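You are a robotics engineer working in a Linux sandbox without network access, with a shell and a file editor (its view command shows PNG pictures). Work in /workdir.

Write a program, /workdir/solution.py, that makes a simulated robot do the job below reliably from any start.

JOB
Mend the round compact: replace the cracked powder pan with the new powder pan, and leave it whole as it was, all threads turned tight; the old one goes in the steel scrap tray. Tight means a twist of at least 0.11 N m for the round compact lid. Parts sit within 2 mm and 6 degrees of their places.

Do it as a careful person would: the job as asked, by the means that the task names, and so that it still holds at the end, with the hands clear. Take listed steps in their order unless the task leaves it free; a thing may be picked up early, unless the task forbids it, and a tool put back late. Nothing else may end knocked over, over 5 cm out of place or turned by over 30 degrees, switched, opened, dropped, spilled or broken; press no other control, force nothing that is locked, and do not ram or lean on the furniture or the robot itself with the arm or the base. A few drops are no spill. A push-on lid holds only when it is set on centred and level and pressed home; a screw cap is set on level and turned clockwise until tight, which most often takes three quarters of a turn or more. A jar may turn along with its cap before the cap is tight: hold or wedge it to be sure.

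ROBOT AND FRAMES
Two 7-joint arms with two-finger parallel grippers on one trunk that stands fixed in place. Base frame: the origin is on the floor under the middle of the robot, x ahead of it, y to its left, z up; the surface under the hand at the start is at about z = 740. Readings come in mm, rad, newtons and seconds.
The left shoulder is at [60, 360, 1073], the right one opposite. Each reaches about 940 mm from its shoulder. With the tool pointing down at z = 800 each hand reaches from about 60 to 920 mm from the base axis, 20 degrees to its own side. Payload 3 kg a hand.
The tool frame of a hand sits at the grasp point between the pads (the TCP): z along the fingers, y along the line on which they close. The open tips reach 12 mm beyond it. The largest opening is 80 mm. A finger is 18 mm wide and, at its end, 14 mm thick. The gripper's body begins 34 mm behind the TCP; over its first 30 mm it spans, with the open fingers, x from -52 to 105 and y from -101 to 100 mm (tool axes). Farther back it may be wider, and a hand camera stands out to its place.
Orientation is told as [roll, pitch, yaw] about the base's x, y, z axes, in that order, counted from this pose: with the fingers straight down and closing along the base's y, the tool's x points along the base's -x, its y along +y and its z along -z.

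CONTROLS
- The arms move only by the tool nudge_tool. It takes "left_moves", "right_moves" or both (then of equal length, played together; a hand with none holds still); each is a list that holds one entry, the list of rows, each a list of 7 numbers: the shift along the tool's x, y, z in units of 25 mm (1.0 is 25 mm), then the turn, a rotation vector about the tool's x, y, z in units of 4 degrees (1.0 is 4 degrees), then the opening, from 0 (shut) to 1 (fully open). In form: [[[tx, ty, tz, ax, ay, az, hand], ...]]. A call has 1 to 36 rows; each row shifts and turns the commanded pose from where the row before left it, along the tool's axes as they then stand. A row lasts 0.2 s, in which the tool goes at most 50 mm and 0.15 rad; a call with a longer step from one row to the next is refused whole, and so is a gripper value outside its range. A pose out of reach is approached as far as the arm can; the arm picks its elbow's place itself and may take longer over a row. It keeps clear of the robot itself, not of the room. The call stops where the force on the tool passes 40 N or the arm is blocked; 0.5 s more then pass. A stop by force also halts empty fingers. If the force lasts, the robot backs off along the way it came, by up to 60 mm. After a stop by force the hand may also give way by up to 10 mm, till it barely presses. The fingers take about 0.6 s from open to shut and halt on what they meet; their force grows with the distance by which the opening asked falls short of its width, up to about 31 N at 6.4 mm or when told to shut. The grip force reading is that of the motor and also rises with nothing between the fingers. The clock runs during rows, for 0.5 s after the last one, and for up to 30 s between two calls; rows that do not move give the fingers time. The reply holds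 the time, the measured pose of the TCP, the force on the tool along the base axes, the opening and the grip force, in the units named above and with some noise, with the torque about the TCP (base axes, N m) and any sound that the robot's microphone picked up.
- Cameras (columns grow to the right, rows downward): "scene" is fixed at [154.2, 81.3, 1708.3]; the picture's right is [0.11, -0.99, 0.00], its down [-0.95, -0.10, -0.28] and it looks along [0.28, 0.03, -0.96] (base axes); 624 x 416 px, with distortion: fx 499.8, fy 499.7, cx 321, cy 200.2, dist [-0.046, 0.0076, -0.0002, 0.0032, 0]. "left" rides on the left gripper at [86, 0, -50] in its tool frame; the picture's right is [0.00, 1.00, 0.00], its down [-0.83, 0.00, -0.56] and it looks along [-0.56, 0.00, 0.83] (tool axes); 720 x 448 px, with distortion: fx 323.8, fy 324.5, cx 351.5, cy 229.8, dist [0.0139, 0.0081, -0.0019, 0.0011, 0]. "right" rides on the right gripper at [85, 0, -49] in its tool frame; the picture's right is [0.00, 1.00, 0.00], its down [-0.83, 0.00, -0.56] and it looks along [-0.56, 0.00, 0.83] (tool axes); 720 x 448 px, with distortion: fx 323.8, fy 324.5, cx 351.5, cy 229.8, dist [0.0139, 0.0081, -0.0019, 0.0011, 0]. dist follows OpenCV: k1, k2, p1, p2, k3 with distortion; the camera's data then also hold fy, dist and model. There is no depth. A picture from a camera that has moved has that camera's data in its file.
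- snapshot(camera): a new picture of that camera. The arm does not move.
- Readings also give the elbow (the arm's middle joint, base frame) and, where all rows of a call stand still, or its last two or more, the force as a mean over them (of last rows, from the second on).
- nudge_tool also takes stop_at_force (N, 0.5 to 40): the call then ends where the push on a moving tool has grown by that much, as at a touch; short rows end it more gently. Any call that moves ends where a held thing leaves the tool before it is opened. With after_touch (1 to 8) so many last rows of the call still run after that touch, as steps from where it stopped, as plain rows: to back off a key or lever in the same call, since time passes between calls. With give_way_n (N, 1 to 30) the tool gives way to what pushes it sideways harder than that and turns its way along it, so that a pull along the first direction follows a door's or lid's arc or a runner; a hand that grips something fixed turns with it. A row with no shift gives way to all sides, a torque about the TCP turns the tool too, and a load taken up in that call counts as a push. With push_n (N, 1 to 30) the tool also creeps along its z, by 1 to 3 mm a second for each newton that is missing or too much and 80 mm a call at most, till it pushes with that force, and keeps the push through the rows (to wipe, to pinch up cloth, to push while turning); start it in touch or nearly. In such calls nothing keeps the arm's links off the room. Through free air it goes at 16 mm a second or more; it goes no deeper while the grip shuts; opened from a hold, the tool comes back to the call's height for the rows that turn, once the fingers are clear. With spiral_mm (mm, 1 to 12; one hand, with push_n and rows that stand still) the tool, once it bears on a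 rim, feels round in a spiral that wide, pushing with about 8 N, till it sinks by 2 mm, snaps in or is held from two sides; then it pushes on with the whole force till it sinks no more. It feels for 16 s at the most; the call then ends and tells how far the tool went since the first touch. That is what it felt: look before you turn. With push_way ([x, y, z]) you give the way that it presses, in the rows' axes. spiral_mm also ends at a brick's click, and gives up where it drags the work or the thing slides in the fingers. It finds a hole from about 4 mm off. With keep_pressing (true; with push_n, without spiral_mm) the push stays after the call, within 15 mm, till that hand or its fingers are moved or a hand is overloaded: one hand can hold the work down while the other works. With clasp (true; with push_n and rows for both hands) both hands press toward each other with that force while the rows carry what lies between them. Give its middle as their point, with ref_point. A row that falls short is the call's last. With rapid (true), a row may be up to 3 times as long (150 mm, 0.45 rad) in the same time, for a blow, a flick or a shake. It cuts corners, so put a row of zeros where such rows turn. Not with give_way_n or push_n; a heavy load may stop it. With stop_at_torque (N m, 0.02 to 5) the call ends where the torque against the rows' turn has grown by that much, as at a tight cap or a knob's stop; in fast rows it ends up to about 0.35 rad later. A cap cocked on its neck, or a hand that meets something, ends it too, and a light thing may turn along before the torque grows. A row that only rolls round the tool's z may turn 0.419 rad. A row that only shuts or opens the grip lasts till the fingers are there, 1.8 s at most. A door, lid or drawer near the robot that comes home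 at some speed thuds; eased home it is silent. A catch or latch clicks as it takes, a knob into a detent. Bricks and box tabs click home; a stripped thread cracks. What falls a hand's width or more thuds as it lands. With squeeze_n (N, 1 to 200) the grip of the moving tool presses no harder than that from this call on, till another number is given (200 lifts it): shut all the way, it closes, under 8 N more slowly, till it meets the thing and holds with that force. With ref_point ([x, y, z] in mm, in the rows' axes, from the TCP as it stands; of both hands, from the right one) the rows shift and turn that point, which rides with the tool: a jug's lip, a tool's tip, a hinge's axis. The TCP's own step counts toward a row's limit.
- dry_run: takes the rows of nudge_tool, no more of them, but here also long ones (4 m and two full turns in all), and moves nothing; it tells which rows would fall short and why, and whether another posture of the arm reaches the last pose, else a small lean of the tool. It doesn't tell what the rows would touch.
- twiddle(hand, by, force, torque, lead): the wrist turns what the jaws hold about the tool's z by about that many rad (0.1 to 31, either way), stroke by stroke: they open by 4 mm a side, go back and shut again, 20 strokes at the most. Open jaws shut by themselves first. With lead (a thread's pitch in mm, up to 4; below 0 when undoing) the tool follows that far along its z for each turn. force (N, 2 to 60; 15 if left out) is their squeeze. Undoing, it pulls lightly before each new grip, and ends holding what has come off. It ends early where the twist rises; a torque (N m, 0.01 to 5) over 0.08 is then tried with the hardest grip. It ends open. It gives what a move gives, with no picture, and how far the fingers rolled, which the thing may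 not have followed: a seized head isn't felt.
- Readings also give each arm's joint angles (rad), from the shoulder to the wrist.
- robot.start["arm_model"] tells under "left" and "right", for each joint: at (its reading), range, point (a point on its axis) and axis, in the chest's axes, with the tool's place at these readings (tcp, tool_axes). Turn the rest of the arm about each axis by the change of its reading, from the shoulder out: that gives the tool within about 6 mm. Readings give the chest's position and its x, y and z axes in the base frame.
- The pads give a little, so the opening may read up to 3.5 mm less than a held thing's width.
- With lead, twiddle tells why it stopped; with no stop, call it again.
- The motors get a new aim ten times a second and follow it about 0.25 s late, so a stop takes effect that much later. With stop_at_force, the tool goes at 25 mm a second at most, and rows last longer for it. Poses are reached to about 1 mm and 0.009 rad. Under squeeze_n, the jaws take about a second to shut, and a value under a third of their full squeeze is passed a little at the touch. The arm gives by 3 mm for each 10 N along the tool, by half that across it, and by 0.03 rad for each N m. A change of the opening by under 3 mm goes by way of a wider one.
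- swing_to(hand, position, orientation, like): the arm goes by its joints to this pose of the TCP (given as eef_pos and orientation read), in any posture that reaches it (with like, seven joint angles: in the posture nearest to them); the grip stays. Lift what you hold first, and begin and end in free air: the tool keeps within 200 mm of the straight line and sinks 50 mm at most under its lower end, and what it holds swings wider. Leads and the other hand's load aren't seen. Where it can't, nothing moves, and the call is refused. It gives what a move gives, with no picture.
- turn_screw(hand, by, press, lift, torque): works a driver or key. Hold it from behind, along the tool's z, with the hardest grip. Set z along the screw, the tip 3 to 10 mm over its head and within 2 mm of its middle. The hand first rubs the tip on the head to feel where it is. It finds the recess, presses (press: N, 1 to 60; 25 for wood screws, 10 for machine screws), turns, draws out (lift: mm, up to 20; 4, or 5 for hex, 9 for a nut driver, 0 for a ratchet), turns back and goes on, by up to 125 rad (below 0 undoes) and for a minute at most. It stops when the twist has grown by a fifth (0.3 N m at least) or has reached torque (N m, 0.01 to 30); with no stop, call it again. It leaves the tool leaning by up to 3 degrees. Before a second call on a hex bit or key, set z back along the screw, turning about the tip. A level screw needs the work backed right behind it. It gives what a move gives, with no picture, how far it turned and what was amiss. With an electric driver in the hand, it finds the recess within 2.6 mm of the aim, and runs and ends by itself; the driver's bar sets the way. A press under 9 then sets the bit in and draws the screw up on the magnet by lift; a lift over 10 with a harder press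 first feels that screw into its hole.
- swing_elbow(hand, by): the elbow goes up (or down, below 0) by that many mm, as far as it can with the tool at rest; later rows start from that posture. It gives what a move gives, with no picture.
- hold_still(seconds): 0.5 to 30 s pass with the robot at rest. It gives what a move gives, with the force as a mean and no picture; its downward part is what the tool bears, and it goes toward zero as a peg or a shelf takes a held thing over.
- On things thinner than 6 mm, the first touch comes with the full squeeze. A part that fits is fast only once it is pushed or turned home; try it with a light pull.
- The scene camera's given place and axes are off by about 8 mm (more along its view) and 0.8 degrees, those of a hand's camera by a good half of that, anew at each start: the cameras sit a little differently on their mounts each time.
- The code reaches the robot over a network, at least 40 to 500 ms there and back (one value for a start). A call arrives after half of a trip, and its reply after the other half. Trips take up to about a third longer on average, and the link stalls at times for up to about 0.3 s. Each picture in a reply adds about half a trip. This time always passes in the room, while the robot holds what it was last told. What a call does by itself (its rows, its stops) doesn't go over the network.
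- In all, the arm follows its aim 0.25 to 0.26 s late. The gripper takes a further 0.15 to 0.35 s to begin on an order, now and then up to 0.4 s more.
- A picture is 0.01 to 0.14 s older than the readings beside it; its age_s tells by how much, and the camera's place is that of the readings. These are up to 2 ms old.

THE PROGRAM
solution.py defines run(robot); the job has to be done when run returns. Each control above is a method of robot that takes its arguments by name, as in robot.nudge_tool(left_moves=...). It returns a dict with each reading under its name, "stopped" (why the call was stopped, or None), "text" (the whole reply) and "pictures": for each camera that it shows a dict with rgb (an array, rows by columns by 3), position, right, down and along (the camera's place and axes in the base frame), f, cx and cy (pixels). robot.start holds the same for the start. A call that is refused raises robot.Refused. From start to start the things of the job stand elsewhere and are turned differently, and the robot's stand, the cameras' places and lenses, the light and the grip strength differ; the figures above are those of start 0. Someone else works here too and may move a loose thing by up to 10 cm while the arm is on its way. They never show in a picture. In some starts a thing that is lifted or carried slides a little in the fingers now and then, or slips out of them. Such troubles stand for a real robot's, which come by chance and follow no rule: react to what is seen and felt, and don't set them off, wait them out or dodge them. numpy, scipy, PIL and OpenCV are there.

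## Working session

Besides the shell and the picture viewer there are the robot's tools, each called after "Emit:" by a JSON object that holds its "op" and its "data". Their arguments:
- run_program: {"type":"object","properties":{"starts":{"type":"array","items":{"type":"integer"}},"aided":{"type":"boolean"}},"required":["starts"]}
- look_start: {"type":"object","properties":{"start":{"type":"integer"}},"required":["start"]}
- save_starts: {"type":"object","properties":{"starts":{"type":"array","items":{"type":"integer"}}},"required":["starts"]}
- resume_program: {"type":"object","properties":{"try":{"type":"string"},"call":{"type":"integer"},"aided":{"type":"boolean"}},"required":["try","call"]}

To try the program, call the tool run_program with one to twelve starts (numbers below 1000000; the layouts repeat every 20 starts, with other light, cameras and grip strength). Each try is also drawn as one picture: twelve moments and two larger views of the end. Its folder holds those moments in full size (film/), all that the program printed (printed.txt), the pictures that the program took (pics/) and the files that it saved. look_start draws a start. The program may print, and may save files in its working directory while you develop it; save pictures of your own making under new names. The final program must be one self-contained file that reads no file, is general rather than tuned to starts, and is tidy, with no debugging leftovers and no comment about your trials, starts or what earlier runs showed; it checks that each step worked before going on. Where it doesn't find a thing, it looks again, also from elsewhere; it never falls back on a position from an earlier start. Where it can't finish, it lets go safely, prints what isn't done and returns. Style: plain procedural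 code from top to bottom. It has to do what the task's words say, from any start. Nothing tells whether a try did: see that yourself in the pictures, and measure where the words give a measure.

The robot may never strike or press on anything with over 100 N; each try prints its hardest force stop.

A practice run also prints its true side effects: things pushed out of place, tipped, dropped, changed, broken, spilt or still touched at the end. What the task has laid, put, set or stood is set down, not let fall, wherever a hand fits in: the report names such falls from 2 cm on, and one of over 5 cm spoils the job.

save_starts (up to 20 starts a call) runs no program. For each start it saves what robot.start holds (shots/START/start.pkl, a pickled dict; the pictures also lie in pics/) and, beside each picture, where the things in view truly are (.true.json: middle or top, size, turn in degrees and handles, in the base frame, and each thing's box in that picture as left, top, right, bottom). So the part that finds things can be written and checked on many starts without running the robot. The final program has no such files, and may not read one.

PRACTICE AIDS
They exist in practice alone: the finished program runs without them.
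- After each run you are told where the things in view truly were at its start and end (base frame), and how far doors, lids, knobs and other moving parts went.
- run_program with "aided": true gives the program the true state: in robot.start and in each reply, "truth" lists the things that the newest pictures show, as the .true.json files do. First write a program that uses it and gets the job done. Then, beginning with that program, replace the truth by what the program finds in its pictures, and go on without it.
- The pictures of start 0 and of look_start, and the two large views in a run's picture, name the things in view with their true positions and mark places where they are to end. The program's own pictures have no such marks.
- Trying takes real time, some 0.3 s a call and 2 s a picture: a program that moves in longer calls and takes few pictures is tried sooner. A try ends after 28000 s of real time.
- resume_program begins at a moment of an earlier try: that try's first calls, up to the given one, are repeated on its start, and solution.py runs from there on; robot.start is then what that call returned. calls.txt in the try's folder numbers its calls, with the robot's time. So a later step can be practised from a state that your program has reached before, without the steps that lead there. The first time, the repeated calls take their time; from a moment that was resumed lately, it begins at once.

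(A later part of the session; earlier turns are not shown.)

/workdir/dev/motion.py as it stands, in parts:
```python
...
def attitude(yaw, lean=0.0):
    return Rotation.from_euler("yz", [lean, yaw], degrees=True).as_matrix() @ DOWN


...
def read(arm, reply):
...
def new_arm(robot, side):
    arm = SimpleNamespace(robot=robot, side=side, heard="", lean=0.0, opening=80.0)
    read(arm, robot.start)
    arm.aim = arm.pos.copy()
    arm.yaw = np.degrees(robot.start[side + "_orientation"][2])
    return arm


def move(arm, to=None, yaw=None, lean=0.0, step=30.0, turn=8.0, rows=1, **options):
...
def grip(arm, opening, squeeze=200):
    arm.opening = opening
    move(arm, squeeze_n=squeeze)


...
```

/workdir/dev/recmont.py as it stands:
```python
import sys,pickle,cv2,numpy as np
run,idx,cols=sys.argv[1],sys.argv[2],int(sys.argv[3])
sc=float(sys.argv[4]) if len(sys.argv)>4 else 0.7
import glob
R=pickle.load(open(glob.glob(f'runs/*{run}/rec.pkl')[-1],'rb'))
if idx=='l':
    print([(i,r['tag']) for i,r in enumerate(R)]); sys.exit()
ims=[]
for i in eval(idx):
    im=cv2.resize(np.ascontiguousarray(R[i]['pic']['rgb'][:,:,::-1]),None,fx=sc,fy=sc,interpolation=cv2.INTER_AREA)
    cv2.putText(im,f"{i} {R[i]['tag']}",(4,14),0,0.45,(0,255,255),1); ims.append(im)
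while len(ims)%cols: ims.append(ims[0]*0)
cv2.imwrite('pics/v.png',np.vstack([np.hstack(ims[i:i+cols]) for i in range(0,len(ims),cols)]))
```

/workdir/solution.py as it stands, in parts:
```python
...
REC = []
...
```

View /workdir/pics/v.png

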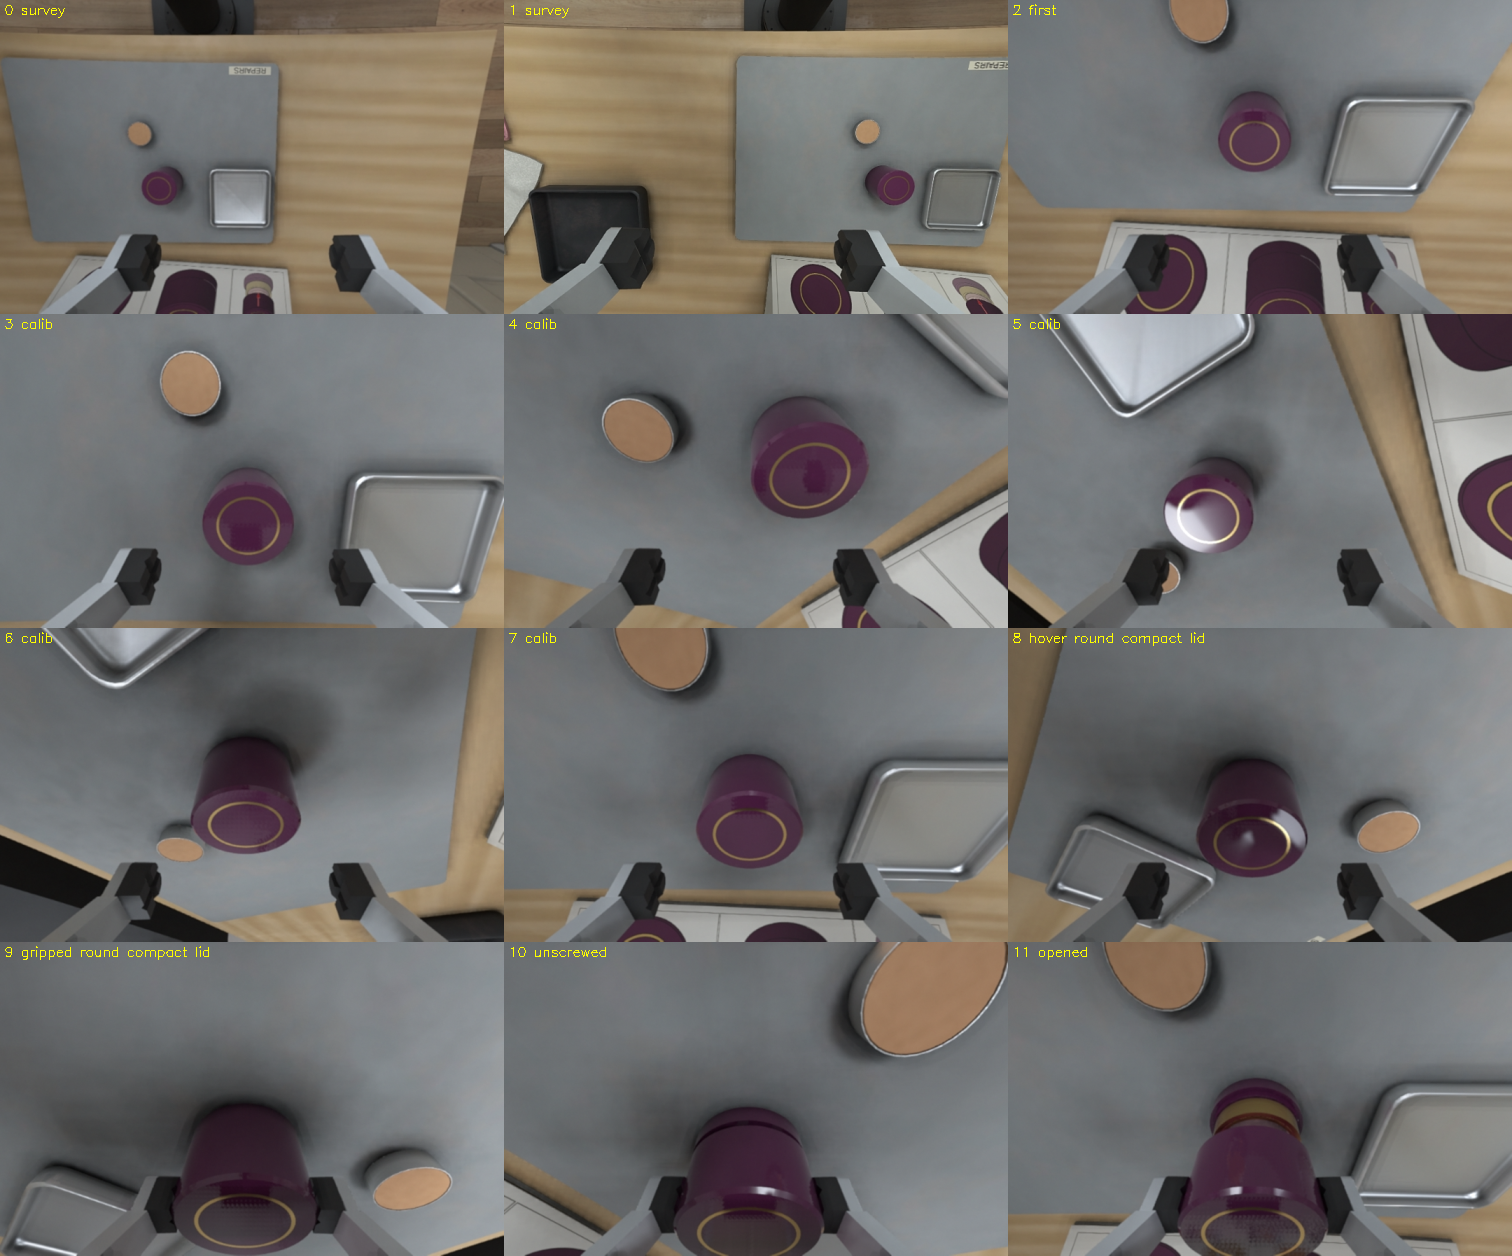

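```bash
cd /workdir; python3 dev/recmont.py 019_start2 '[13,17,19,20,24,26,27,31,33,34,37,38,41,42,44,48,51,55,58,62]' 4 0.6
```

```text
(no output)
```

View /workdir/pics/v.png

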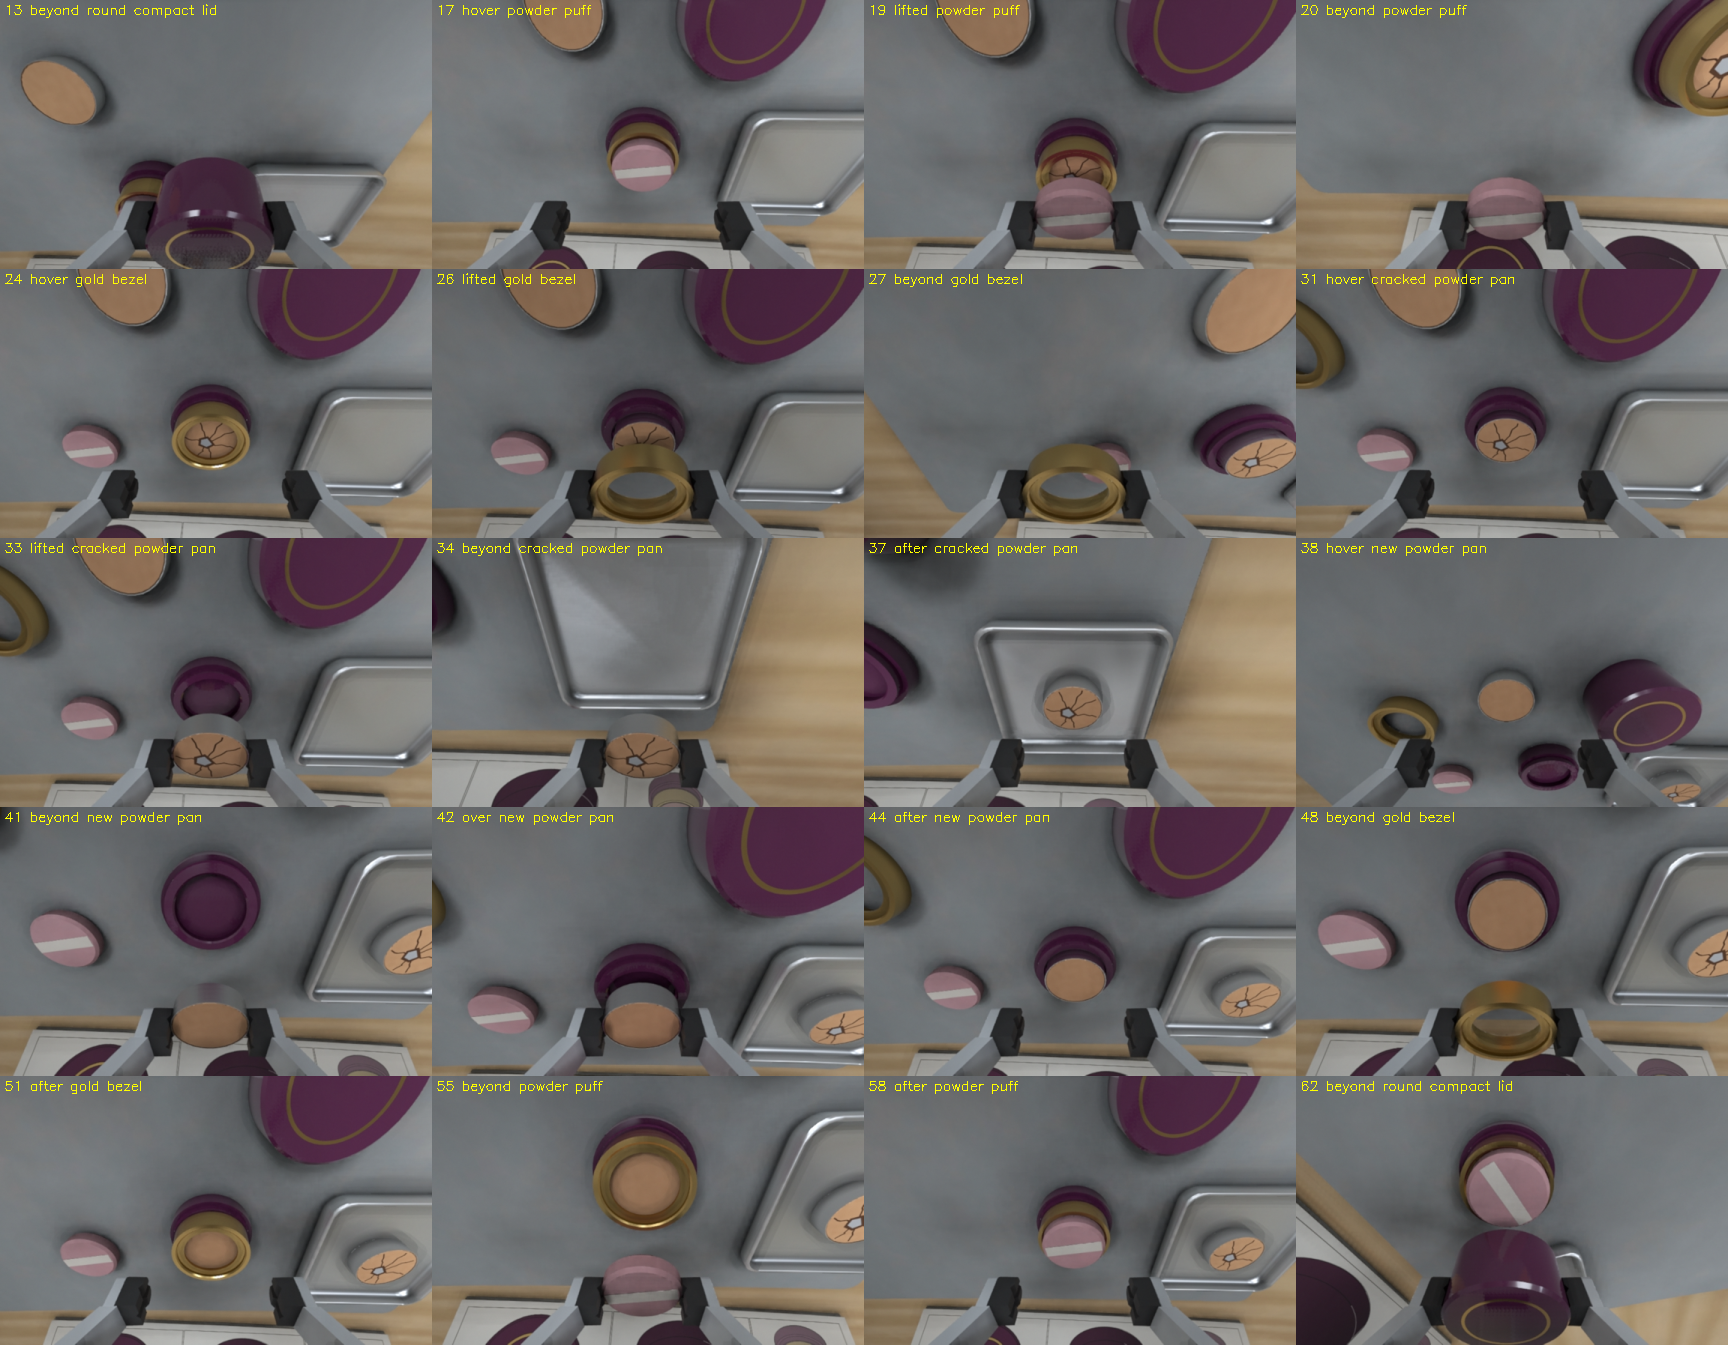

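```bash
cd /workdir; python3 - <<'E'
import json,glob,numpy as np
for s in range(20):
    T={}
    for f in glob.glob(f'shots/{s}/pics/*.true.json')+glob.glob(f'shots/{s}/*.true.json'):
        d=json.load(open(f))
        for x in (d if isinstance(d,list) else d.get('things',d.get('truth',[]))): T[x['name']]=x
    if s==0: print({k:{a:b for a,b in v.items() if a not in('box','name')} for k,v in T.items() if 'leaf' in k or 'board' in k or 'tray' in k})
    g=lambda k:[v for n,v in T.items() if k in n]
    c=lambda k:(g(k)[0].get('centre') or g(k)[0].get('top')) if g(k) else None
    print(s,c('compact lid'),c('new powder'),c('scrap'),c('board'),c('leaf'))
E
cat > dev/collect.py <<'E'
import pickle
T = {}; REC = []; OUT = []
def LOG(*a): pass
def look(arm, tag):
    r = arm.robot.snapshot(camera=arm.side)
    T.update({x['name']: x for x in r['truth'] if 'centre' in x})
    REC.append(dict(tag=tag, side=arm.side, pos=arm.pos, rot=arm.rot, width=arm.width, pic=r['pictures'][arm.side], truth=dict(T), held=None))
def C(n): return np.array(T[n]['centre'], float)
def raw(arm, steps, tag, **o):
    R = attitude(arm.yaw)
    rows = [[*(R.T @ np.array(s, float) / 25).tolist(), 0, 0, 0, arm.opening / 80] for s in steps]
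    rep = arm.robot.nudge_tool(**{arm.side + '_moves': [rows]}, **o); read(arm, rep)
    arm.aim = arm.aim + np.sum(steps, 0)
    OUT.append((tag, arm.pos - arm.aim, Rotation.from_matrix(arm.rot @ R.T).as_rotvec(degrees=True)))
def run(robot):
    arms = {s: new_arm(robot, s) for s in ('left', 'right')}
    for s, y in (('left', 190), ('right', -190)):
        move(arms[s], [480, y, 1070], 0, 24); look(arms[s], 'survey')
    LID = 'round compact lid'
    pts = [C(n)[:2] for n in (LID, 'new powder pan', 'steel scrap tray')]
    far = {s: max(np.linalg.norm(p - [60, y]) for p in pts) for s, y in (('left', 360), ('right', -360))}
    side = min(far, key=far.get); arm = arms[side]; sg = 1 if side == 'right' else -1
    move(arms['left' if side == 'right' else 'right'], [380, 480 * sg, 1070], 0, 0)
    c = C(LID)
    move(arm, [*c[:2], 900], 0); look(arm, 'first')
    c = C(LID)
    for yaw, lean, dx, dy, z in ((0, 22, 0, 0, 850), (0, 0, 40, 35, 825), (90, 0, 0, -35, 825), (170, 0, 30, 0, 830), (90, -12, 30, 0, 835), (0, 0, 0, 0, 825)):
        R = attitude(yaw * sg)
        move(arm, [*(c[:2] - dx * R[:2, 0] + dy * R[:2, 1]), z], yaw * sg, lean); look(arm, 'calib')
    c = C(LID)
    grip(arm, 0); move(arm, [*c[:2], 816], step=5)
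    move(arm, [*c[:2], 800], step=1.25, stop_at_force=3); print('touch', arm.pos, arm.load); REC[-1]['touch'] = arm.pos[2], arm.load
    move(arm, [*c[:2], 850]); arm.aim = np.array([*c[:2], 850.0])
    raw(arm, [[0, 0, 0]], 'rest')
    for d in ([1, 0, 0], [0, 1, 0], [0, 0, 1]):
        d = np.array(d, float)
        raw(arm, [30 * d] * 2, 'out'); raw(arm, [-30 * d] * 2, 'fast'); raw(arm, [[0, 0, 0]] * 4, 'wait')
        raw(arm, [30 * d] * 2, 'out'); raw(arm, [-k * d for k in (24, 18, 9, 5, 2.5, 1, 0.5)], 'eased')
        raw(arm, [30 * d] * 2, 'out'); raw(arm, [-5 * d] * 12, 'slow')
        for k in range(3): raw(arm, [-0.7 * d], 'small')
        for k in range(3): raw(arm, [0.7 * d], 'back')
    pickle.dump(REC, open('rec.pkl', 'wb')); pickle.dump(OUT, open('out.pkl', 'wb'))
E
sed -e '/elif abs(arm.load) < 3:/,+1d' dev/motion.py > /tmp/m.py; cat /tmp/m.py dev/collect.py > solution.py
```

```text
{'scrap tray': {'top': [504.0, 231.0, 756.0], 'size': [104.0, 104.0], 'yaw': -90.0}, 'steel scrap tray': {'centre': [504.0, 231.0, 759.0], 'size': [110.0, 110.0, 14.0], 'yaw': -90.0, 'tilt': 0, 'foot_top_z': [752.0, 766.0]}, 'compact leaflet': {'centre': [739.0, 70.0, 873.0], 'size': [420.0, 193.0, 265.0], 'yaw': -96.0, 'tilt': 0, 'foot_top_z': [740.0, 1005.0]}, 'repairs work board': {'centre': [434.0, 66.0, 746.0], 'size': [460.0, 330.0, 12.0], 'yaw': -90.0, 'tilt': 0, 'foot_top_z': [740.0, 752.0]}, 'black sock tray': {'centre': [585.0, -425.0, 757.0], 'size': [190.0, 180.0, 35.0], 'yaw': -90.0, 'tilt': 0, 'foot_top_z': [740.0, 775.0]}}
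0 [388.0, 12.0, 780.0] [397.0, 104.0, 758.0] [504.0, 231.0, 756.0] [434.0, 66.0, 746.0] [739.0, 70.0, 873.0]
1 [378.0, -9.0, 780.0] [391.0, -160.0, 758.0] [497.0, 64.0, 756.0] [445.0, 40.0, 746.0] [742.0, -32.0, 873.0]
2 [531.0, 46.0, 780.0] [444.0, 7.0, 758.0] [561.0, 179.0, 756.0] [489.0, 15.0, 746.0] [795.0, 55.0, 873.0]
3 [456.0, 24.0, 780.0] [309.0, -133.0, 758.0] [435.0, 159.0, 756.0] [431.0, 74.0, 746.0] [774.0, -17.0, 873.0]
4 [570.0, -99.0, 780.0] [653.0, -89.0, 758.0] [662.0, 136.0, 756.0] [581.0, -24.0, 746.0] [933.0, 17.0, 873.0]
5 [486.0, 24.0, 780.0] [521.0, -107.0, 758.0] [501.0, 152.0, 756.0] [523.0, 80.0, 746.0] [868.0, 188.0, 873.0]
6 [502.0, -39.0, 780.0] [352.0, 35.0, 758.0] [498.0, 179.0, 756.0] [433.0, 12.0, 746.0] [758.0, -24.0, 873.0]
7 [437.0, -19.0, 780.0] [416.0, -190.0, 758.0] [561.0, -46.0, 756.0] [491.0, -57.0, 746.0] [793.0, -36.0, 873.0]
8 [645.0, -150.0, 780.0] [504.0, -288.0, 758.0] [596.0, -9.0, 756.0] [584.0, -67.0, 746.0] None
9 [459.0, -77.0, 780.0] [380.0, -64.0, 758.0] [423.0, 57.0, 756.0] [477.0, -22.0, 746.0] [826.0, 34.0, 873.0]
10 [350.0, -7.0, 780.0] [444.0, -18.0, 758.0] [510.0, 201.0, 756.0] [432.0, 39.0, 746.0] [771.0, 80.0, 873.0]
11 [390.0, -23.0, 780.0] [564.0, -66.0, 758.0] [558.0, 102.0, 756.0] [487.0, -63.0, 746.0] [835.0, -19.0, 873.0]
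12 [361.0, 5.0, 780.0] [404.0, -149.0, 758.0] [501.0, 124.0, 756.0] [478.0, 44.0, 746.0] [829.0, 103.0, 873.0]
13 [563.0, -164.0, 780.0] [484.0, 23.0, 758.0] [612.0, 4.0, 756.0] [526.0, -9.0, 746.0] [823.0, -19.0, 873.0]
14 [577.0, -129.0, 780.0] [473.0, -50.0, 758.0] [547.0, 95.0, 756.0] [541.0, 17.0, 746.0] [857.0, 107.0, 873.0]
15 [474.0, 72.0, 780.0] [482.0, -42.0, 758.0] [496.0, 214.0, 756.0] [474.0, 131.0, 746.0] [820.0, 144.0, 873.0]
16 [473.0, 3.0, 780.0] [402.0, 39.0, 758.0] [509.0, 143.0, 756.0] [437.0, -21.0, 746.0] [783.0, 55.0, 873.0]
17 [377.0, 29.0, 780.0] [515.0, -26.0, 758.0] [514.0, 163.0, 756.0] [438.0, 1.0, 746.0] [734.0, -88.0, 873.0]
18 [614.0, -107.0, 780.0] [540.0, -30.0, 758.0] [614.0, -255.0, 756.0] [579.0, -76.0, 746.0] None
19 [352.0, -4.0, 780.0] [454.0, -107.0, 758.0] [498.0, 58.0, 756.0] [445.0, -10.0, 746.0] [754.0, 15.0, 873.0]
```

Emit:
{"op": "run_program", "data": {"starts": [8,10,12,5,6,7], "aided": true}}

```text
start 8: the program ran to its end; ended at 76 s after 63 calls; force stops 0; side effects: none; picture: runs/020_start8/film.png
truly, at the start (base frame, mm): round compact base middle [645.0, -150.0, 760.0], turned -46.0 degrees; new powder pan middle [504.0, -288.0, 758.0], turned 9.0 degrees; round compact lid middle [645.0, -150.0, 780.0], turned -46.0 degrees; scrap tray top [596.0, -9.0, 756.0], turned 12.0 degrees; steel scrap tray middle [596.0, -9.0, 759.0], turned 12.0 degrees; repairs work board middle [584.0, -67.0, 746.0], turned -86.0 degrees
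truly, at the end (base frame, mm): round compact base middle [645.0, -150.0, 760.0], turned -46.0 degrees; new powder pan middle [504.0, -288.0, 758.0], turned 9.0 degrees; round compact lid middle [645.0, -150.0, 780.0], turned -46.0 degrees; scrap tray top [596.0, -9.0, 756.0], turned 12.0 degrees; repairs work board middle [584.0, -67.0, 746.0], turned -86.0 degrees; steel scrap tray middle [596.0, -9.0, 759.0], turned 12.0 degrees; compact leaflet middle [922.0, -47.0, 873.0], turned -91.0 degrees; black sock tray middle [735.0, -525.0, 757.0], turned -90.0 degrees
touch [ 644.9 -151.   808.2] 0.0

start 10: the program ran to its end; ended at 77 s after 63 calls; force stops 0; side effects: none; picture: runs/020_start10/film.png
truly, at the start (base frame, mm): round compact base middle [350.0, -7.0, 760.0], turned -105.0 degrees; new powder pan middle [444.0, -18.0, 758.0], turned 178.0 degrees; round compact lid middle [350.0, -7.0, 780.0], turned -105.0 degrees; scrap tray top [510.0, 201.0, 756.0], turned -93.0 degrees; steel scrap tray middle [510.0, 201.0, 759.0], turned -93.0 degrees; compact leaflet middle [771.0, 80.0, 873.0], turned -93.0 degrees; repairs work board middle [432.0, 39.0, 746.0], turned -93.0 degrees; black sock tray middle [585.0, -475.0, 757.0], turned -90.0 degrees
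truly, at the end (base frame, mm): round compact base middle [350.0, -7.0, 760.0], turned -105.0 degrees; new powder pan middle [444.0, -18.0, 758.0], turned 178.0 degrees; round compact lid middle [350.0, -7.0, 780.0], turned -105.0 degrees; scrap tray top [510.0, 201.0, 756.0], turned -93.0 degrees; repairs work board middle [432.0, 39.0, 746.0], turned -93.0 degrees; steel scrap tray middle [510.0, 201.0, 759.0], turned -93.0 degrees; black sock tray middle [585.0, -475.0, 757.0], turned -90.0 degrees; pink face cloth middle [356.0, -715.0, 761.0]; white guest towel middle [546.0, -700.0, 757.0]; compact leaflet middle [771.0, 80.0, 873.0], turned -93.0 degrees
touch [349.7  -6.7 808.3] 0.5

start 12: the program ran to its end; ended at 85 s after 63 calls; force stops 0; side effects: none; picture: runs/020_start12/film.png
truly, at the start (base frame, mm): round compact base middle [361.0, 5.0, 760.0], turned -53.0 degrees; new powder pan middle [404.0, -149.0, 758.0], turned -136.0 degrees; round compact lid middle [361.0, 5.0, 780.0], turned -53.0 degrees; scrap tray top [501.0, 124.0, 756.0], turned -17.0 degrees; steel scrap tray middle [501.0, 124.0, 759.0], turned -17.0 degrees; repairs work board middle [478.0, 44.0, 746.0], turned -91.0 degrees; compact leaflet middle [829.0, 103.0, 873.0], turned -105.0 degrees; black sock tray middle [635.0, -375.0, 757.0], turned -90.0 degrees
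truly, at the end (base frame, mm): round compact base middle [361.0, 5.0, 760.0], turned -53.0 degrees; new powder pan middle [404.0, -149.0, 758.0], turned -136.0 degrees; round compact lid middle [361.0, 5.0, 780.0], turned -53.0 degrees; scrap tray top [501.0, 124.0, 756.0], turned -17.0 degrees; repairs work board middle [478.0, 44.0, 746.0], turned -91.0 degrees; steel scrap tray middle [501.0, 124.0, 759.0], turned -17.0 degrees; pink face cloth middle [406.0, -615.0, 761.0]; white guest towel middle [596.0, -600.0, 757.0]; black sock tray middle [635.0, -375.0, 757.0], turned -90.0 degrees
touch [360.5   5.1 808.4] 1.2

start 5: the program ran to its end; ended at 80 s after 63 calls; force stops 0; side effects: none; picture: runs/020_start5/film.png
truly, at the start (base frame, mm): round compact base middle [486.0, 24.0, 760.0], turned -60.0 degrees; new powder pan middle [521.0, -107.0, 758.0], turned 100.0 degrees; round compact lid middle [486.0, 24.0, 780.0], turned -60.0 degrees; scrap tray top [501.0, 152.0, 756.0], turned -22.0 degrees; black sock tray middle [685.0, -375.0, 757.0], turned -90.0 degrees; steel scrap tray middle [501.0, 152.0, 759.0], turned -22.0 degrees; repairs work board middle [523.0, 80.0, 746.0], turned -92.0 degrees; compact leaflet middle [868.0, 188.0, 873.0], turned -90.0 degrees; white guest towel middle [646.0, -600.0, 757.0]
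truly, at the end (base frame, mm): round compact base middle [486.0, 24.0, 760.0], turned -60.0 degrees; new powder pan middle [521.0, -107.0, 758.0], turned 100.0 degrees; round compact lid middle [486.0, 24.0, 780.0], turned -60.0 degrees; scrap tray top [501.0, 152.0, 756.0], turned -22.0 degrees; repairs work board middle [523.0, 80.0, 746.0], turned -92.0 degrees; steel scrap tray middle [501.0, 152.0, 759.0], turned -22.0 degrees; pink face cloth middle [456.0, -615.0, 761.0]; compact leaflet middle [868.0, 188.0, 873.0], turned -90.0 degrees; white guest towel middle [646.0, -600.0, 757.0]
touch [486.1  24.  808.3] -0.1

start 6: the program ran to its end; ended at 78 s after 63 calls; force stops 0; side effects: none; picture: runs/020_start6/film.png
truly, at the start (base frame, mm): round compact base middle [502.0, -39.0, 760.0], turned -124.0 degrees; new powder pan middle [352.0, 35.0, 758.0], turned -12.0 degrees; round compact lid middle [502.0, -39.0, 780.0], turned -124.0 degrees; scrap tray top [498.0, 179.0, 756.0], turned -88.0 degrees; steel scrap tray middle [498.0, 179.0, 759.0], turned -88.0 degrees; repairs work board middle [433.0, 12.0, 746.0], turned -88.0 degrees; black sock tray middle [585.0, -475.0, 757.0], turned -90.0 degrees; compact leaflet middle [758.0, -24.0, 873.0], turned -89.0 degrees
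truly, at the end (base frame, mm): round compact base middle [502.0, -39.0, 760.0], turned -124.0 degrees; new powder pan middle [352.0, 35.0, 758.0], turned -12.0 degrees; round compact lid middle [502.0, -39.0, 780.0], turned -124.0 degrees; repairs work board middle [433.0, 12.0, 746.0], turned -88.0 degrees; steel scrap tray middle [498.0, 179.0, 759.0], turned -88.0 degrees; compact leaflet middle [758.0, -24.0, 873.0], turned -89.0 degrees; black sock tray middle [585.0, -475.0, 757.0], turned -90.0 degrees; pink face cloth middle [356.0, -715.0, 761.0]; white guest towel middle [546.0, -700.0, 757.0]
touch [501.7 -39.1 808.2] -0.2

start 7: the program ran to its end; ended at 76 s after 63 calls; force stops 0; side effects: none; picture: runs/020_start7/film.png
truly, at the start (base frame, mm): round compact base middle [437.0, -19.0, 760.0], turned -95.0 degrees; new powder pan middle [416.0, -190.0, 758.0], turned -81.0 degrees; round compact lid middle [437.0, -19.0, 780.0], turned -95.0 degrees; scrap tray top [561.0, -46.0, 756.0], turned -47.0 degrees; black sock tray middle [635.0, -475.0, 757.0], turned -90.0 degrees; compact leaflet middle [793.0, -36.0, 873.0], turned -91.0 degrees; steel scrap tray middle [561.0, -46.0, 759.0], turned -47.0 degrees; repairs work board middle [491.0, -57.0, 746.0], turned -91.0 degrees; white guest towel middle [596.0, -700.0, 757.0]
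truly, at the end (base frame, mm): round compact base middle [437.0, -19.0, 760.0], turned -95.0 degrees; new powder pan middle [416.0, -190.0, 758.0], turned -81.0 degrees; round compact lid middle [437.0, -19.0, 780.0], turned -95.0 degrees; scrap tray top [561.0, -46.0, 756.0], turned -47.0 degrees; repairs work board middle [491.0, -57.0, 746.0], turned -91.0 degrees; steel scrap tray middle [561.0, -46.0, 759.0], turned -47.0 degrees; compact leaflet middle [793.0, -36.0, 873.0], turned -91.0 degrees
touch [436.6 -19.  808.2] 1.2
```

```bash
cd /workdir; python3 - <<'E'
import pickle,glob,numpy as np
np.set_printoptions(precision=1,suppress=True,linewidth=250)
D={s:pickle.load(open(f'runs/020_start{s}/out.pkl','rb')) for s in (8,10,12,5,7)}
for i in range(len(D[8])):
    print(D[8][i][0].ljust(6),' | '.join(' '.join('%5.1f'%v for v in D[s][i][1])+' r%.1f'%np.linalg.norm(D[s][i][2]) for s in D))
E
```

```text
rest    -0.7   0.4   0.8 r0.2 |   0.5   0.5   0.0 r0.2 |  -0.7   0.0  -0.5 r0.1 |   0.6   1.1  -0.2 r0.2 |  -0.3   0.0   0.5 r0.1
out     -1.0  -2.0   0.2 r0.3 |   1.0   1.7  -1.4 r0.2 |  -0.5  -0.5  -0.9 r0.3 |   0.9   1.5   1.9 r0.3 |  -0.1   2.5  -0.1 r0.3
fast    -1.0  -0.1   1.3 r0.2 |   0.4   0.1  -2.0 r0.1 |  -1.1   0.3   0.7 r0.1 |  -0.9   1.0  -0.3 r0.2 |   0.0   0.2  -0.1 r0.2
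wait    -1.3  -0.1   1.4 r0.2 |   0.7  -0.1  -1.3 r0.1 |  -1.1   0.3   0.5 r0.1 |  -0.6   0.8  -0.3 r0.2 |   0.3   0.5  -0.1 r0.2
out     -0.7   0.0   2.3 r0.3 |  -0.2   1.5  -1.7 r0.2 |  -0.4   0.5   1.5 r0.2 |   1.0   0.5   0.4 r0.3 |  -1.3   0.5   0.3 r0.2
eased   -0.6  -0.9  -0.1 r0.2 |  -0.2   0.0  -0.4 r0.1 |   0.5   0.3   0.0 r0.1 |   0.2  -0.4   0.5 r0.2 |  -1.0  -0.3   1.0 r0.1
out     -0.2  -0.9  -0.1 r0.2 |  -1.3   0.3   0.3 r0.2 |  -0.6   0.8  -0.4 r0.2 |   0.3   0.1   0.8 r0.2 |   0.3  -0.2   1.1 r0.3
slow    -0.1  -1.1   2.5 r0.2 |   0.0   1.3  -0.6 r0.0 |   0.4   0.6   0.0 r0.0 |   0.5   0.3   0.6 r0.1 |   0.3   0.3   1.0 r0.2
small   -0.7  -1.2   1.0 r0.2 |  -0.5   0.7  -0.4 r0.0 |   0.0   0.0   0.2 r0.1 |   1.5   0.3   0.7 r0.1 |  -0.1   0.0   0.8 r0.1
small    0.1  -0.6   1.3 r0.2 |   0.3   0.7  -0.3 r0.0 |   0.8   0.0   0.2 r0.1 |   1.0  -0.2   0.5 r0.1 |  -0.9  -0.1   0.9 r0.1
small   -0.6   0.4   1.2 r0.2 |  -0.1   0.7  -0.3 r0.0 |   0.3   0.4   1.1 r0.1 |   0.5   0.1   0.4 r0.1 |  -0.1  -0.2   0.9 r0.1
back    -0.7  -0.9   1.3 r0.2 |  -0.8   0.7  -0.3 r0.0 |   0.4   1.0   0.2 r0.1 |  -0.2   0.1   0.4 r0.1 |  -0.9  -0.2   0.9 r0.1
back     0.0  -0.5   1.3 r0.2 |  -0.2   0.7  -0.4 r0.1 |   0.3  -0.1  -0.1 r0.1 |   0.5   0.0   0.5 r0.1 |  -0.5  -0.9   0.8 r0.2
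back    -0.8  -0.4   0.4 r0.2 |   0.0   1.1   0.6 r0.1 |  -0.4  -0.1   0.0 r0.1 |  -0.3   0.0   0.6 r0.1 |  -0.7  -0.2   0.8 r0.1
out      0.9  -0.4   0.1 r0.2 |  -0.4   0.8   1.0 r0.2 |   0.9   0.3   1.8 r0.2 |   0.0   0.1   0.9 r0.2 |  -1.7  -0.4   0.6 r0.3
fast    -1.0  -1.8   0.1 r0.3 |  -0.6   1.8  -0.2 r0.4 |   0.2   1.4  -0.2 r0.2 |   0.0  -1.7   1.6 r0.3 |  -0.1  -1.1   1.7 r0.0
wait    -0.9  -2.2   0.2 r0.1 |  -0.7   1.5   0.0 r0.1 |   0.2   1.3  -0.2 r0.1 |  -0.3  -1.9   1.6 r0.2 |   0.0  -1.0   2.0 r0.2
out      0.8  -2.6   0.8 r0.2 |  -0.7   1.3   1.6 r0.2 |   0.6   2.0  -0.2 r0.2 |   2.2  -0.3   1.9 r0.2 |   1.2  -1.5   0.8 r0.3
eased   -0.4  -0.7   0.6 r0.1 |   0.1   0.8  -0.1 r0.1 |  -0.2   1.3   0.9 r0.1 |  -0.4   0.2   0.1 r0.2 |  -1.1  -0.2   1.2 r0.2
out      0.1  -2.5   0.7 r0.1 |  -1.3  -0.3   1.9 r0.2 |  -0.5   0.2   0.8 r0.2 |  -1.9  -0.1   1.4 r0.2 |  -0.8  -0.6  -0.3 r0.3
slow    -0.2  -0.4   0.7 r0.1 |  -0.6   1.2  -0.2 r0.1 |  -0.3   0.5  -0.2 r0.1 |  -0.4  -0.2  -0.1 r0.2 |   0.1  -0.1   0.6 r0.1
small   -0.1  -0.3   0.8 r0.1 |  -0.2   1.0  -1.1 r0.1 |  -0.6   0.0  -0.3 r0.1 |  -0.4  -1.1   0.1 r0.2 |  -0.3  -0.6   0.8 r0.1
small   -0.1   0.4   0.8 r0.1 |  -0.1   1.6  -1.0 r0.0 |  -0.5   0.7  -0.3 r0.1 |  -0.4  -0.3   0.3 r0.2 |  -0.7  -0.8   0.9 r0.1
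small    0.1  -0.0   0.8 r0.1 |   0.0   1.3  -0.9 r0.1 |  -0.7  -0.1  -0.2 r0.1 |   0.3  -0.4   0.2 r0.2 |  -0.6  -0.1   0.9 r0.1
back     0.1  -0.6   0.8 r0.1 |   0.0   0.7  -0.9 r0.0 |  -0.5   0.6  -0.1 r0.1 |  -0.3   0.0   0.0 r0.2 |  -0.4  -0.9  -0.3 r0.1
back     0.0  -0.2   0.9 r0.1 |  -1.0   1.0  -0.8 r0.0 |  -0.1   1.2   1.0 r0.1 |   0.6  -0.2   0.2 r0.2 |  -0.7  -0.3   0.0 r0.1
back     0.0  -1.0   0.9 r0.1 |  -0.2   0.3  -0.8 r0.1 |  -0.3   0.5   0.8 r0.1 |   1.4  -0.6   0.2 r0.2 |  -0.1   0.1  -0.5 r0.1
out      1.1  -2.1   0.3 r0.1 |  -0.3   2.0   0.4 r0.0 |   0.1   0.8  -0.6 r0.1 |   1.8   0.2  -0.7 r0.1 |  -2.9  -1.1  -0.2 r0.2
fast     1.2  -0.9  -0.9 r0.2 |   0.7   0.8   0.3 r0.1 |  -1.2   1.3  -1.8 r0.1 |   0.7  -0.8  -0.3 r0.2 |  -1.8   0.2  -1.0 r0.1
wait     1.2  -0.8  -0.8 r0.1 |   0.9   0.9   0.3 r0.0 |  -1.3   1.3  -1.7 r0.1 |   0.6  -0.5  -0.8 r0.2 |  -1.6   0.0  -0.7 r0.1
out     -2.7  -1.4   1.3 r0.1 |  -0.8   0.5  -1.0 r0.0 |  -2.2   0.4  -0.6 r0.1 |   1.4   1.8  -0.8 r0.1 |  -0.5  -0.2   0.8 r0.2
eased   -0.3  -1.5   1.4 r0.1 |  -0.2   0.2   0.1 r0.1 |  -0.5  -0.3   0.0 r0.1 |   0.6  -0.8  -0.4 r0.2 |  -1.5  -0.4   0.5 r0.1
out     -3.1  -1.6   1.8 r0.1 |  -0.9   0.9  -0.9 r0.0 |  -0.7   1.9   2.3 r0.1 |   1.4  -0.8   0.2 r0.1 |   0.4  -1.4   0.2 r0.2
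slow     0.4   0.4   1.1 r0.1 |  -0.7   0.6   0.3 r0.2 |  -0.3   0.7   0.0 r0.1 |   0.6   0.2  -0.2 r0.2 |  -1.1  -0.5   0.2 r0.1
small   -0.6   0.0   0.5 r0.1 |  -0.7   0.7  -0.2 r0.0 |  -0.2   0.9  -0.2 r0.1 |   0.0  -0.2   0.6 r0.2 |  -1.1  -0.5   0.1 r0.1
small    0.2   0.3   0.1 r0.1 |  -0.7   0.7   0.6 r0.0 |   0.0   0.8  -0.7 r0.1 |  -0.1  -0.3   0.3 r0.2 |  -1.1  -0.5   1.0 r0.1
small   -0.4  -0.1   1.0 r0.1 |  -0.6   0.7  -0.1 r0.0 |   0.0   0.8   0.2 r0.1 |   0.9   0.5   0.1 r0.2 |  -1.2  -0.6   0.6 r0.1
back    -0.4  -1.2   0.1 r0.1 |  -0.7   0.8  -0.9 r0.0 |  -0.3   0.7   0.4 r0.1 |  -0.4  -0.2   0.4 r0.2 |  -1.1  -0.5   1.1 r0.1
back    -1.3  -1.3   1.3 r0.1 |  -0.4   0.8  -0.5 r0.1 |  -0.3   0.7  -0.5 r0.1 |  -0.1  -0.1   0.6 r0.2 |  -1.2  -0.5   0.2 r0.1
back    -1.4  -1.2   1.4 r0.1 |  -0.6   0.6  -0.2 r0.1 |   0.0   1.0   0.6 r0.1 |  -0.1   0.0  -0.1 r0.2 |  -1.0  -0.6   0.3 r0.1
```

```bash
cd /workdir; cat > dev/stats.py <<'E'
import pickle,glob,cv2,numpy as np
np.set_printoptions(precision=2,suppress=True,linewidth=200)
def proj(p,P):
    A=np.array([p['right'],p['down'],p['along']]); q=(np.atleast_2d(P)-p['position'])@A.T
    K=np.array([[p['f'],0,p['cx']],[0,p['fy'],p['cy']],[0,0,1]])
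    return cv2.projectPoints(q,np.zeros(3),np.zeros(3),K,np.array(p['dist'],float))[0][:,0]
def bal(rgb):
    x=cv2.GaussianBlur(rgb.astype(np.float32),(0,0),1)+2
    s=x[::4,::4].reshape(-1,3); c=np.log(s[:,[0,2]]/s[:,1:2])
    m=np.abs(c).max(1)<0.25
    mid=np.median(c[m],0); m=np.abs(c-mid).max(1)<0.06
    g=np.median(s[m],0); return x/g,g
for f in sorted(glob.glob('runs/019*/rec.pkl')+glob.glob('runs/015*/rec.pkl')):
    R=pickle.load(open(f,'rb')); print(f)
    for tag,n,rr,dz in (('hover round compact lid','round compact lid',8,0),('hover powder puff','powder puff',14,0),('hover gold bezel','gold bezel',22,0),('hover new powder pan','new powder pan',8,0),('beyond new powder pan','round compact base',22,0),('survey','repairs work board',260,-12)):
        for r in R:
            if r['tag']==tag:
                t=r['truth'][n]; c=np.array(t['centre'])+[0,0,t['size'][2]/2+dz]; a=np.linspace(0,6.28,60)
                uv=proj(r['pic'],c+rr*np.c_[np.cos(a),np.sin(a),0*a]).round().astype(int)
                uv=uv[(uv[:,0]>=0)&(uv[:,0]<720)&(uv[:,1]>=0)&(uv[:,1]<448)]
                x,g=bal(r['pic']['rgb']); v=x[uv[:,1],uv[:,0]]
                s=v.mean(1); A=(v[:,0]-v[:,1])/s; B=(v[:,1]-v[:,2])/s
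                y=(v[:,0]+v[:,1]-2*v[:,2])/np.sqrt(3)/s; h=np.degrees(np.arctan2(y,A)); sat=np.hypot(A,y)
                q=lambda z:np.percentile(z,[25,50,75])
                print('  ',n[-10:].ljust(10),'grey',g,'hue',q(h).round(),'sat',q(sat),'lum',q(s)); break
E
python3 dev/stats.py
```

```text
runs/015_start1/rec.pkl
   ompact lid grey [120.34 119.14 115.83] hue [-6. -5. -3.] sat [0.42 0.48 0.53] lum [0.39 0.41 0.44]
   owder puff grey [115.72 114.11 111.07] hue [25. 25. 26.] sat [0.3  0.31 0.31] lum [0.97 1.02 1.06]
   gold bezel grey [110.09 109.15 106.6 ] hue [68. 68. 69.] sat [0.64 0.67 0.71] lum [0.84 0.99 1.05]
   powder pan grey [123.29 122.03 118.48] hue [55. 55. 55.] sat [0.58 0.58 0.59] lum [0.78 0.8  0.82]
   mpact base grey [96.96 96.04 93.75] hue [-10.  -9.  -9.] sat [0.57 0.62 0.78] lum [0.44 0.53 0.59]
   work board grey [115.18 114.05 110.28] hue [59. 62. 64.] sat [0.05 0.31 0.45] lum [0.9  0.99 1.09]
runs/019_start10/rec.pkl
   ompact lid grey [104.47 100.33  97.  ] hue [-5. -4. -4.] sat [0.59 0.6  0.61] lum [0.41 0.41 0.41]
   owder puff grey [111.63 107.01 103.51] hue [26. 28. 44.] sat [0.15 0.31 0.31] lum [0.92 0.98 1.18]
   gold bezel grey [105.81 101.5   98.15] hue [56. 66. 68.] sat [0.56 0.64 0.7 ] lum [0.53 0.69 0.8 ]
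   powder pan grey [92.73 87.81 84.38] hue [56. 56. 56.] sat [0.57 0.58 0.58] lum [0.98 1.   1.01]
   mpact base grey [116.   110.05 105.99] hue [-8. 55. 56.] sat [0.53 0.56 0.57] lum [0.38 0.58 0.84]
   work board grey [126.4  121.67 117.78] hue [51. 62. 64.] sat [0.02 0.11 0.42] lum [0.9  0.99 1.08]
runs/019_start12/rec.pkl
   ompact lid grey [108.66 111.62 106.99] hue [-5. -4. -2.] sat [0.53 0.55 0.56] lum [0.4  0.4  0.41]
   owder puff grey [126.52 129.98 124.83] hue [25. 25. 26.] sat [0.29 0.3  0.31] lum [1.02 1.04 1.06]
   gold bezel grey [105.3  108.2  103.69] hue [68. 69. 70.] sat [0.65 0.68 0.71] lum [0.7  0.87 1.06]
   powder pan grey [110.5  113.26 108.27] hue [55. 55. 56.] sat [0.57 0.58 0.58] lum [0.86 0.89 0.92]
   mpact base grey [120.14 123.46 118.32] hue [-9. 25. 55.] sat [0.5  0.57 0.59] lum [0.35 0.44 0.88]
   work board grey [126.04 130.19 125.19] hue [59. 63. 64.] sat [0.03 0.36 0.42] lum [0.88 0.99 1.09]
runs/019_start2/rec.pkl
   ompact lid grey [107.85 111.14 113.53] hue [-7. -6. -5.] sat [0.34 0.51 0.55] lum [0.41 0.46 0.53]
   owder puff grey [115.33 118.87 120.9 ] hue [24. 24. 25.] sat [0.29 0.3  0.3 ] lum [1.11 1.12 1.14]
   gold bezel grey [109.63 112.63 114.53] hue [68. 68. 69.] sat [0.65 0.67 0.69] lum [0.91 0.97 1.02]
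   powder pan grey [102.27 105.62 107.94] hue [55. 55. 56.] sat [0.57 0.57 0.57] lum [1.07 1.07 1.08]
   mpact base grey [103.94 107.21 109.5 ] hue [-10.  -9.  -8.] sat [0.48 0.53 0.58] lum [0.52 0.56 0.59]
   work board grey [106.29 100.68  89.99] hue [-110.   52.   64.] sat [0.16 0.2  0.24] lum [0.91 1.01 1.25]
runs/019_start3/rec.pkl
   ompact lid grey [99.31 98.9  95.05] hue [-4. -3. -2.] sat [0.47 0.56 0.57] lum [0.38 0.4  0.42]
   owder puff grey [110.53 109.61 105.13] hue [24. 25. 26.] sat [0.29 0.3  0.31] lum [1.05 1.06 1.07]
   gold bezel grey [99.81 99.05 94.91] hue [67. 68. 68.] sat [0.44 0.64 0.69] lum [0.76 0.87 0.99]
   powder pan grey [97.61 96.81 92.79] hue [55. 55. 55.] sat [0.58 0.58 0.58] lum [0.99 1.   1.01]
   mpact base grey [95.43 94.37 90.59] hue [-10.  -9.  -8.] sat [0.52 0.63 0.68] lum [0.32 0.48 0.55]
   work board grey [136.38 135.92 130.78] hue [57. 62. 63.] sat [0.06 0.39 0.44] lum [0.92 1.   1.07]
runs/019_start4/rec.pkl
   ompact lid grey [107.78 107.83  95.64] hue [-5. -4. -3.] sat [0.54 0.55 0.57] lum [0.41 0.42 0.44]
   owder puff grey [101.37 101.34  90.  ] hue [24. 25. 28.] sat [0.27 0.31 0.32] lum [0.99 1.01 1.03]
   gold bezel grey [105.88 106.19  94.48] hue [64. 68. 68.] sat [0.56 0.63 0.69] lum [0.78 0.89 0.96]
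   powder pan grey [95.71 95.86 85.13] hue [55. 55. 56.] sat [0.59 0.6  0.6 ] lum [0.97 0.98 0.99]
   mpact base grey [116.34 116.66 103.77] hue [-8. -7. -5.] sat [0.26 0.53 0.56] lum [0.4  0.46 0.51]
   work board grey [121.6  121.88 108.75] hue [58. 62. 64.] sat [0.04 0.41 0.44] lum [0.79 0.98 1.07]
runs/019_start8/rec.pkl
   ompact lid grey [99.33 93.63 84.11] hue [-6. -5. -5.] sat [0.55 0.58 0.61] lum [0.46 0.48 0.48]
   work board grey [111.23 109.83 101.79] hue [58. 61. 64.] sat [0.24 0.43 0.46] lum [0.74 0.93 1.02]
```

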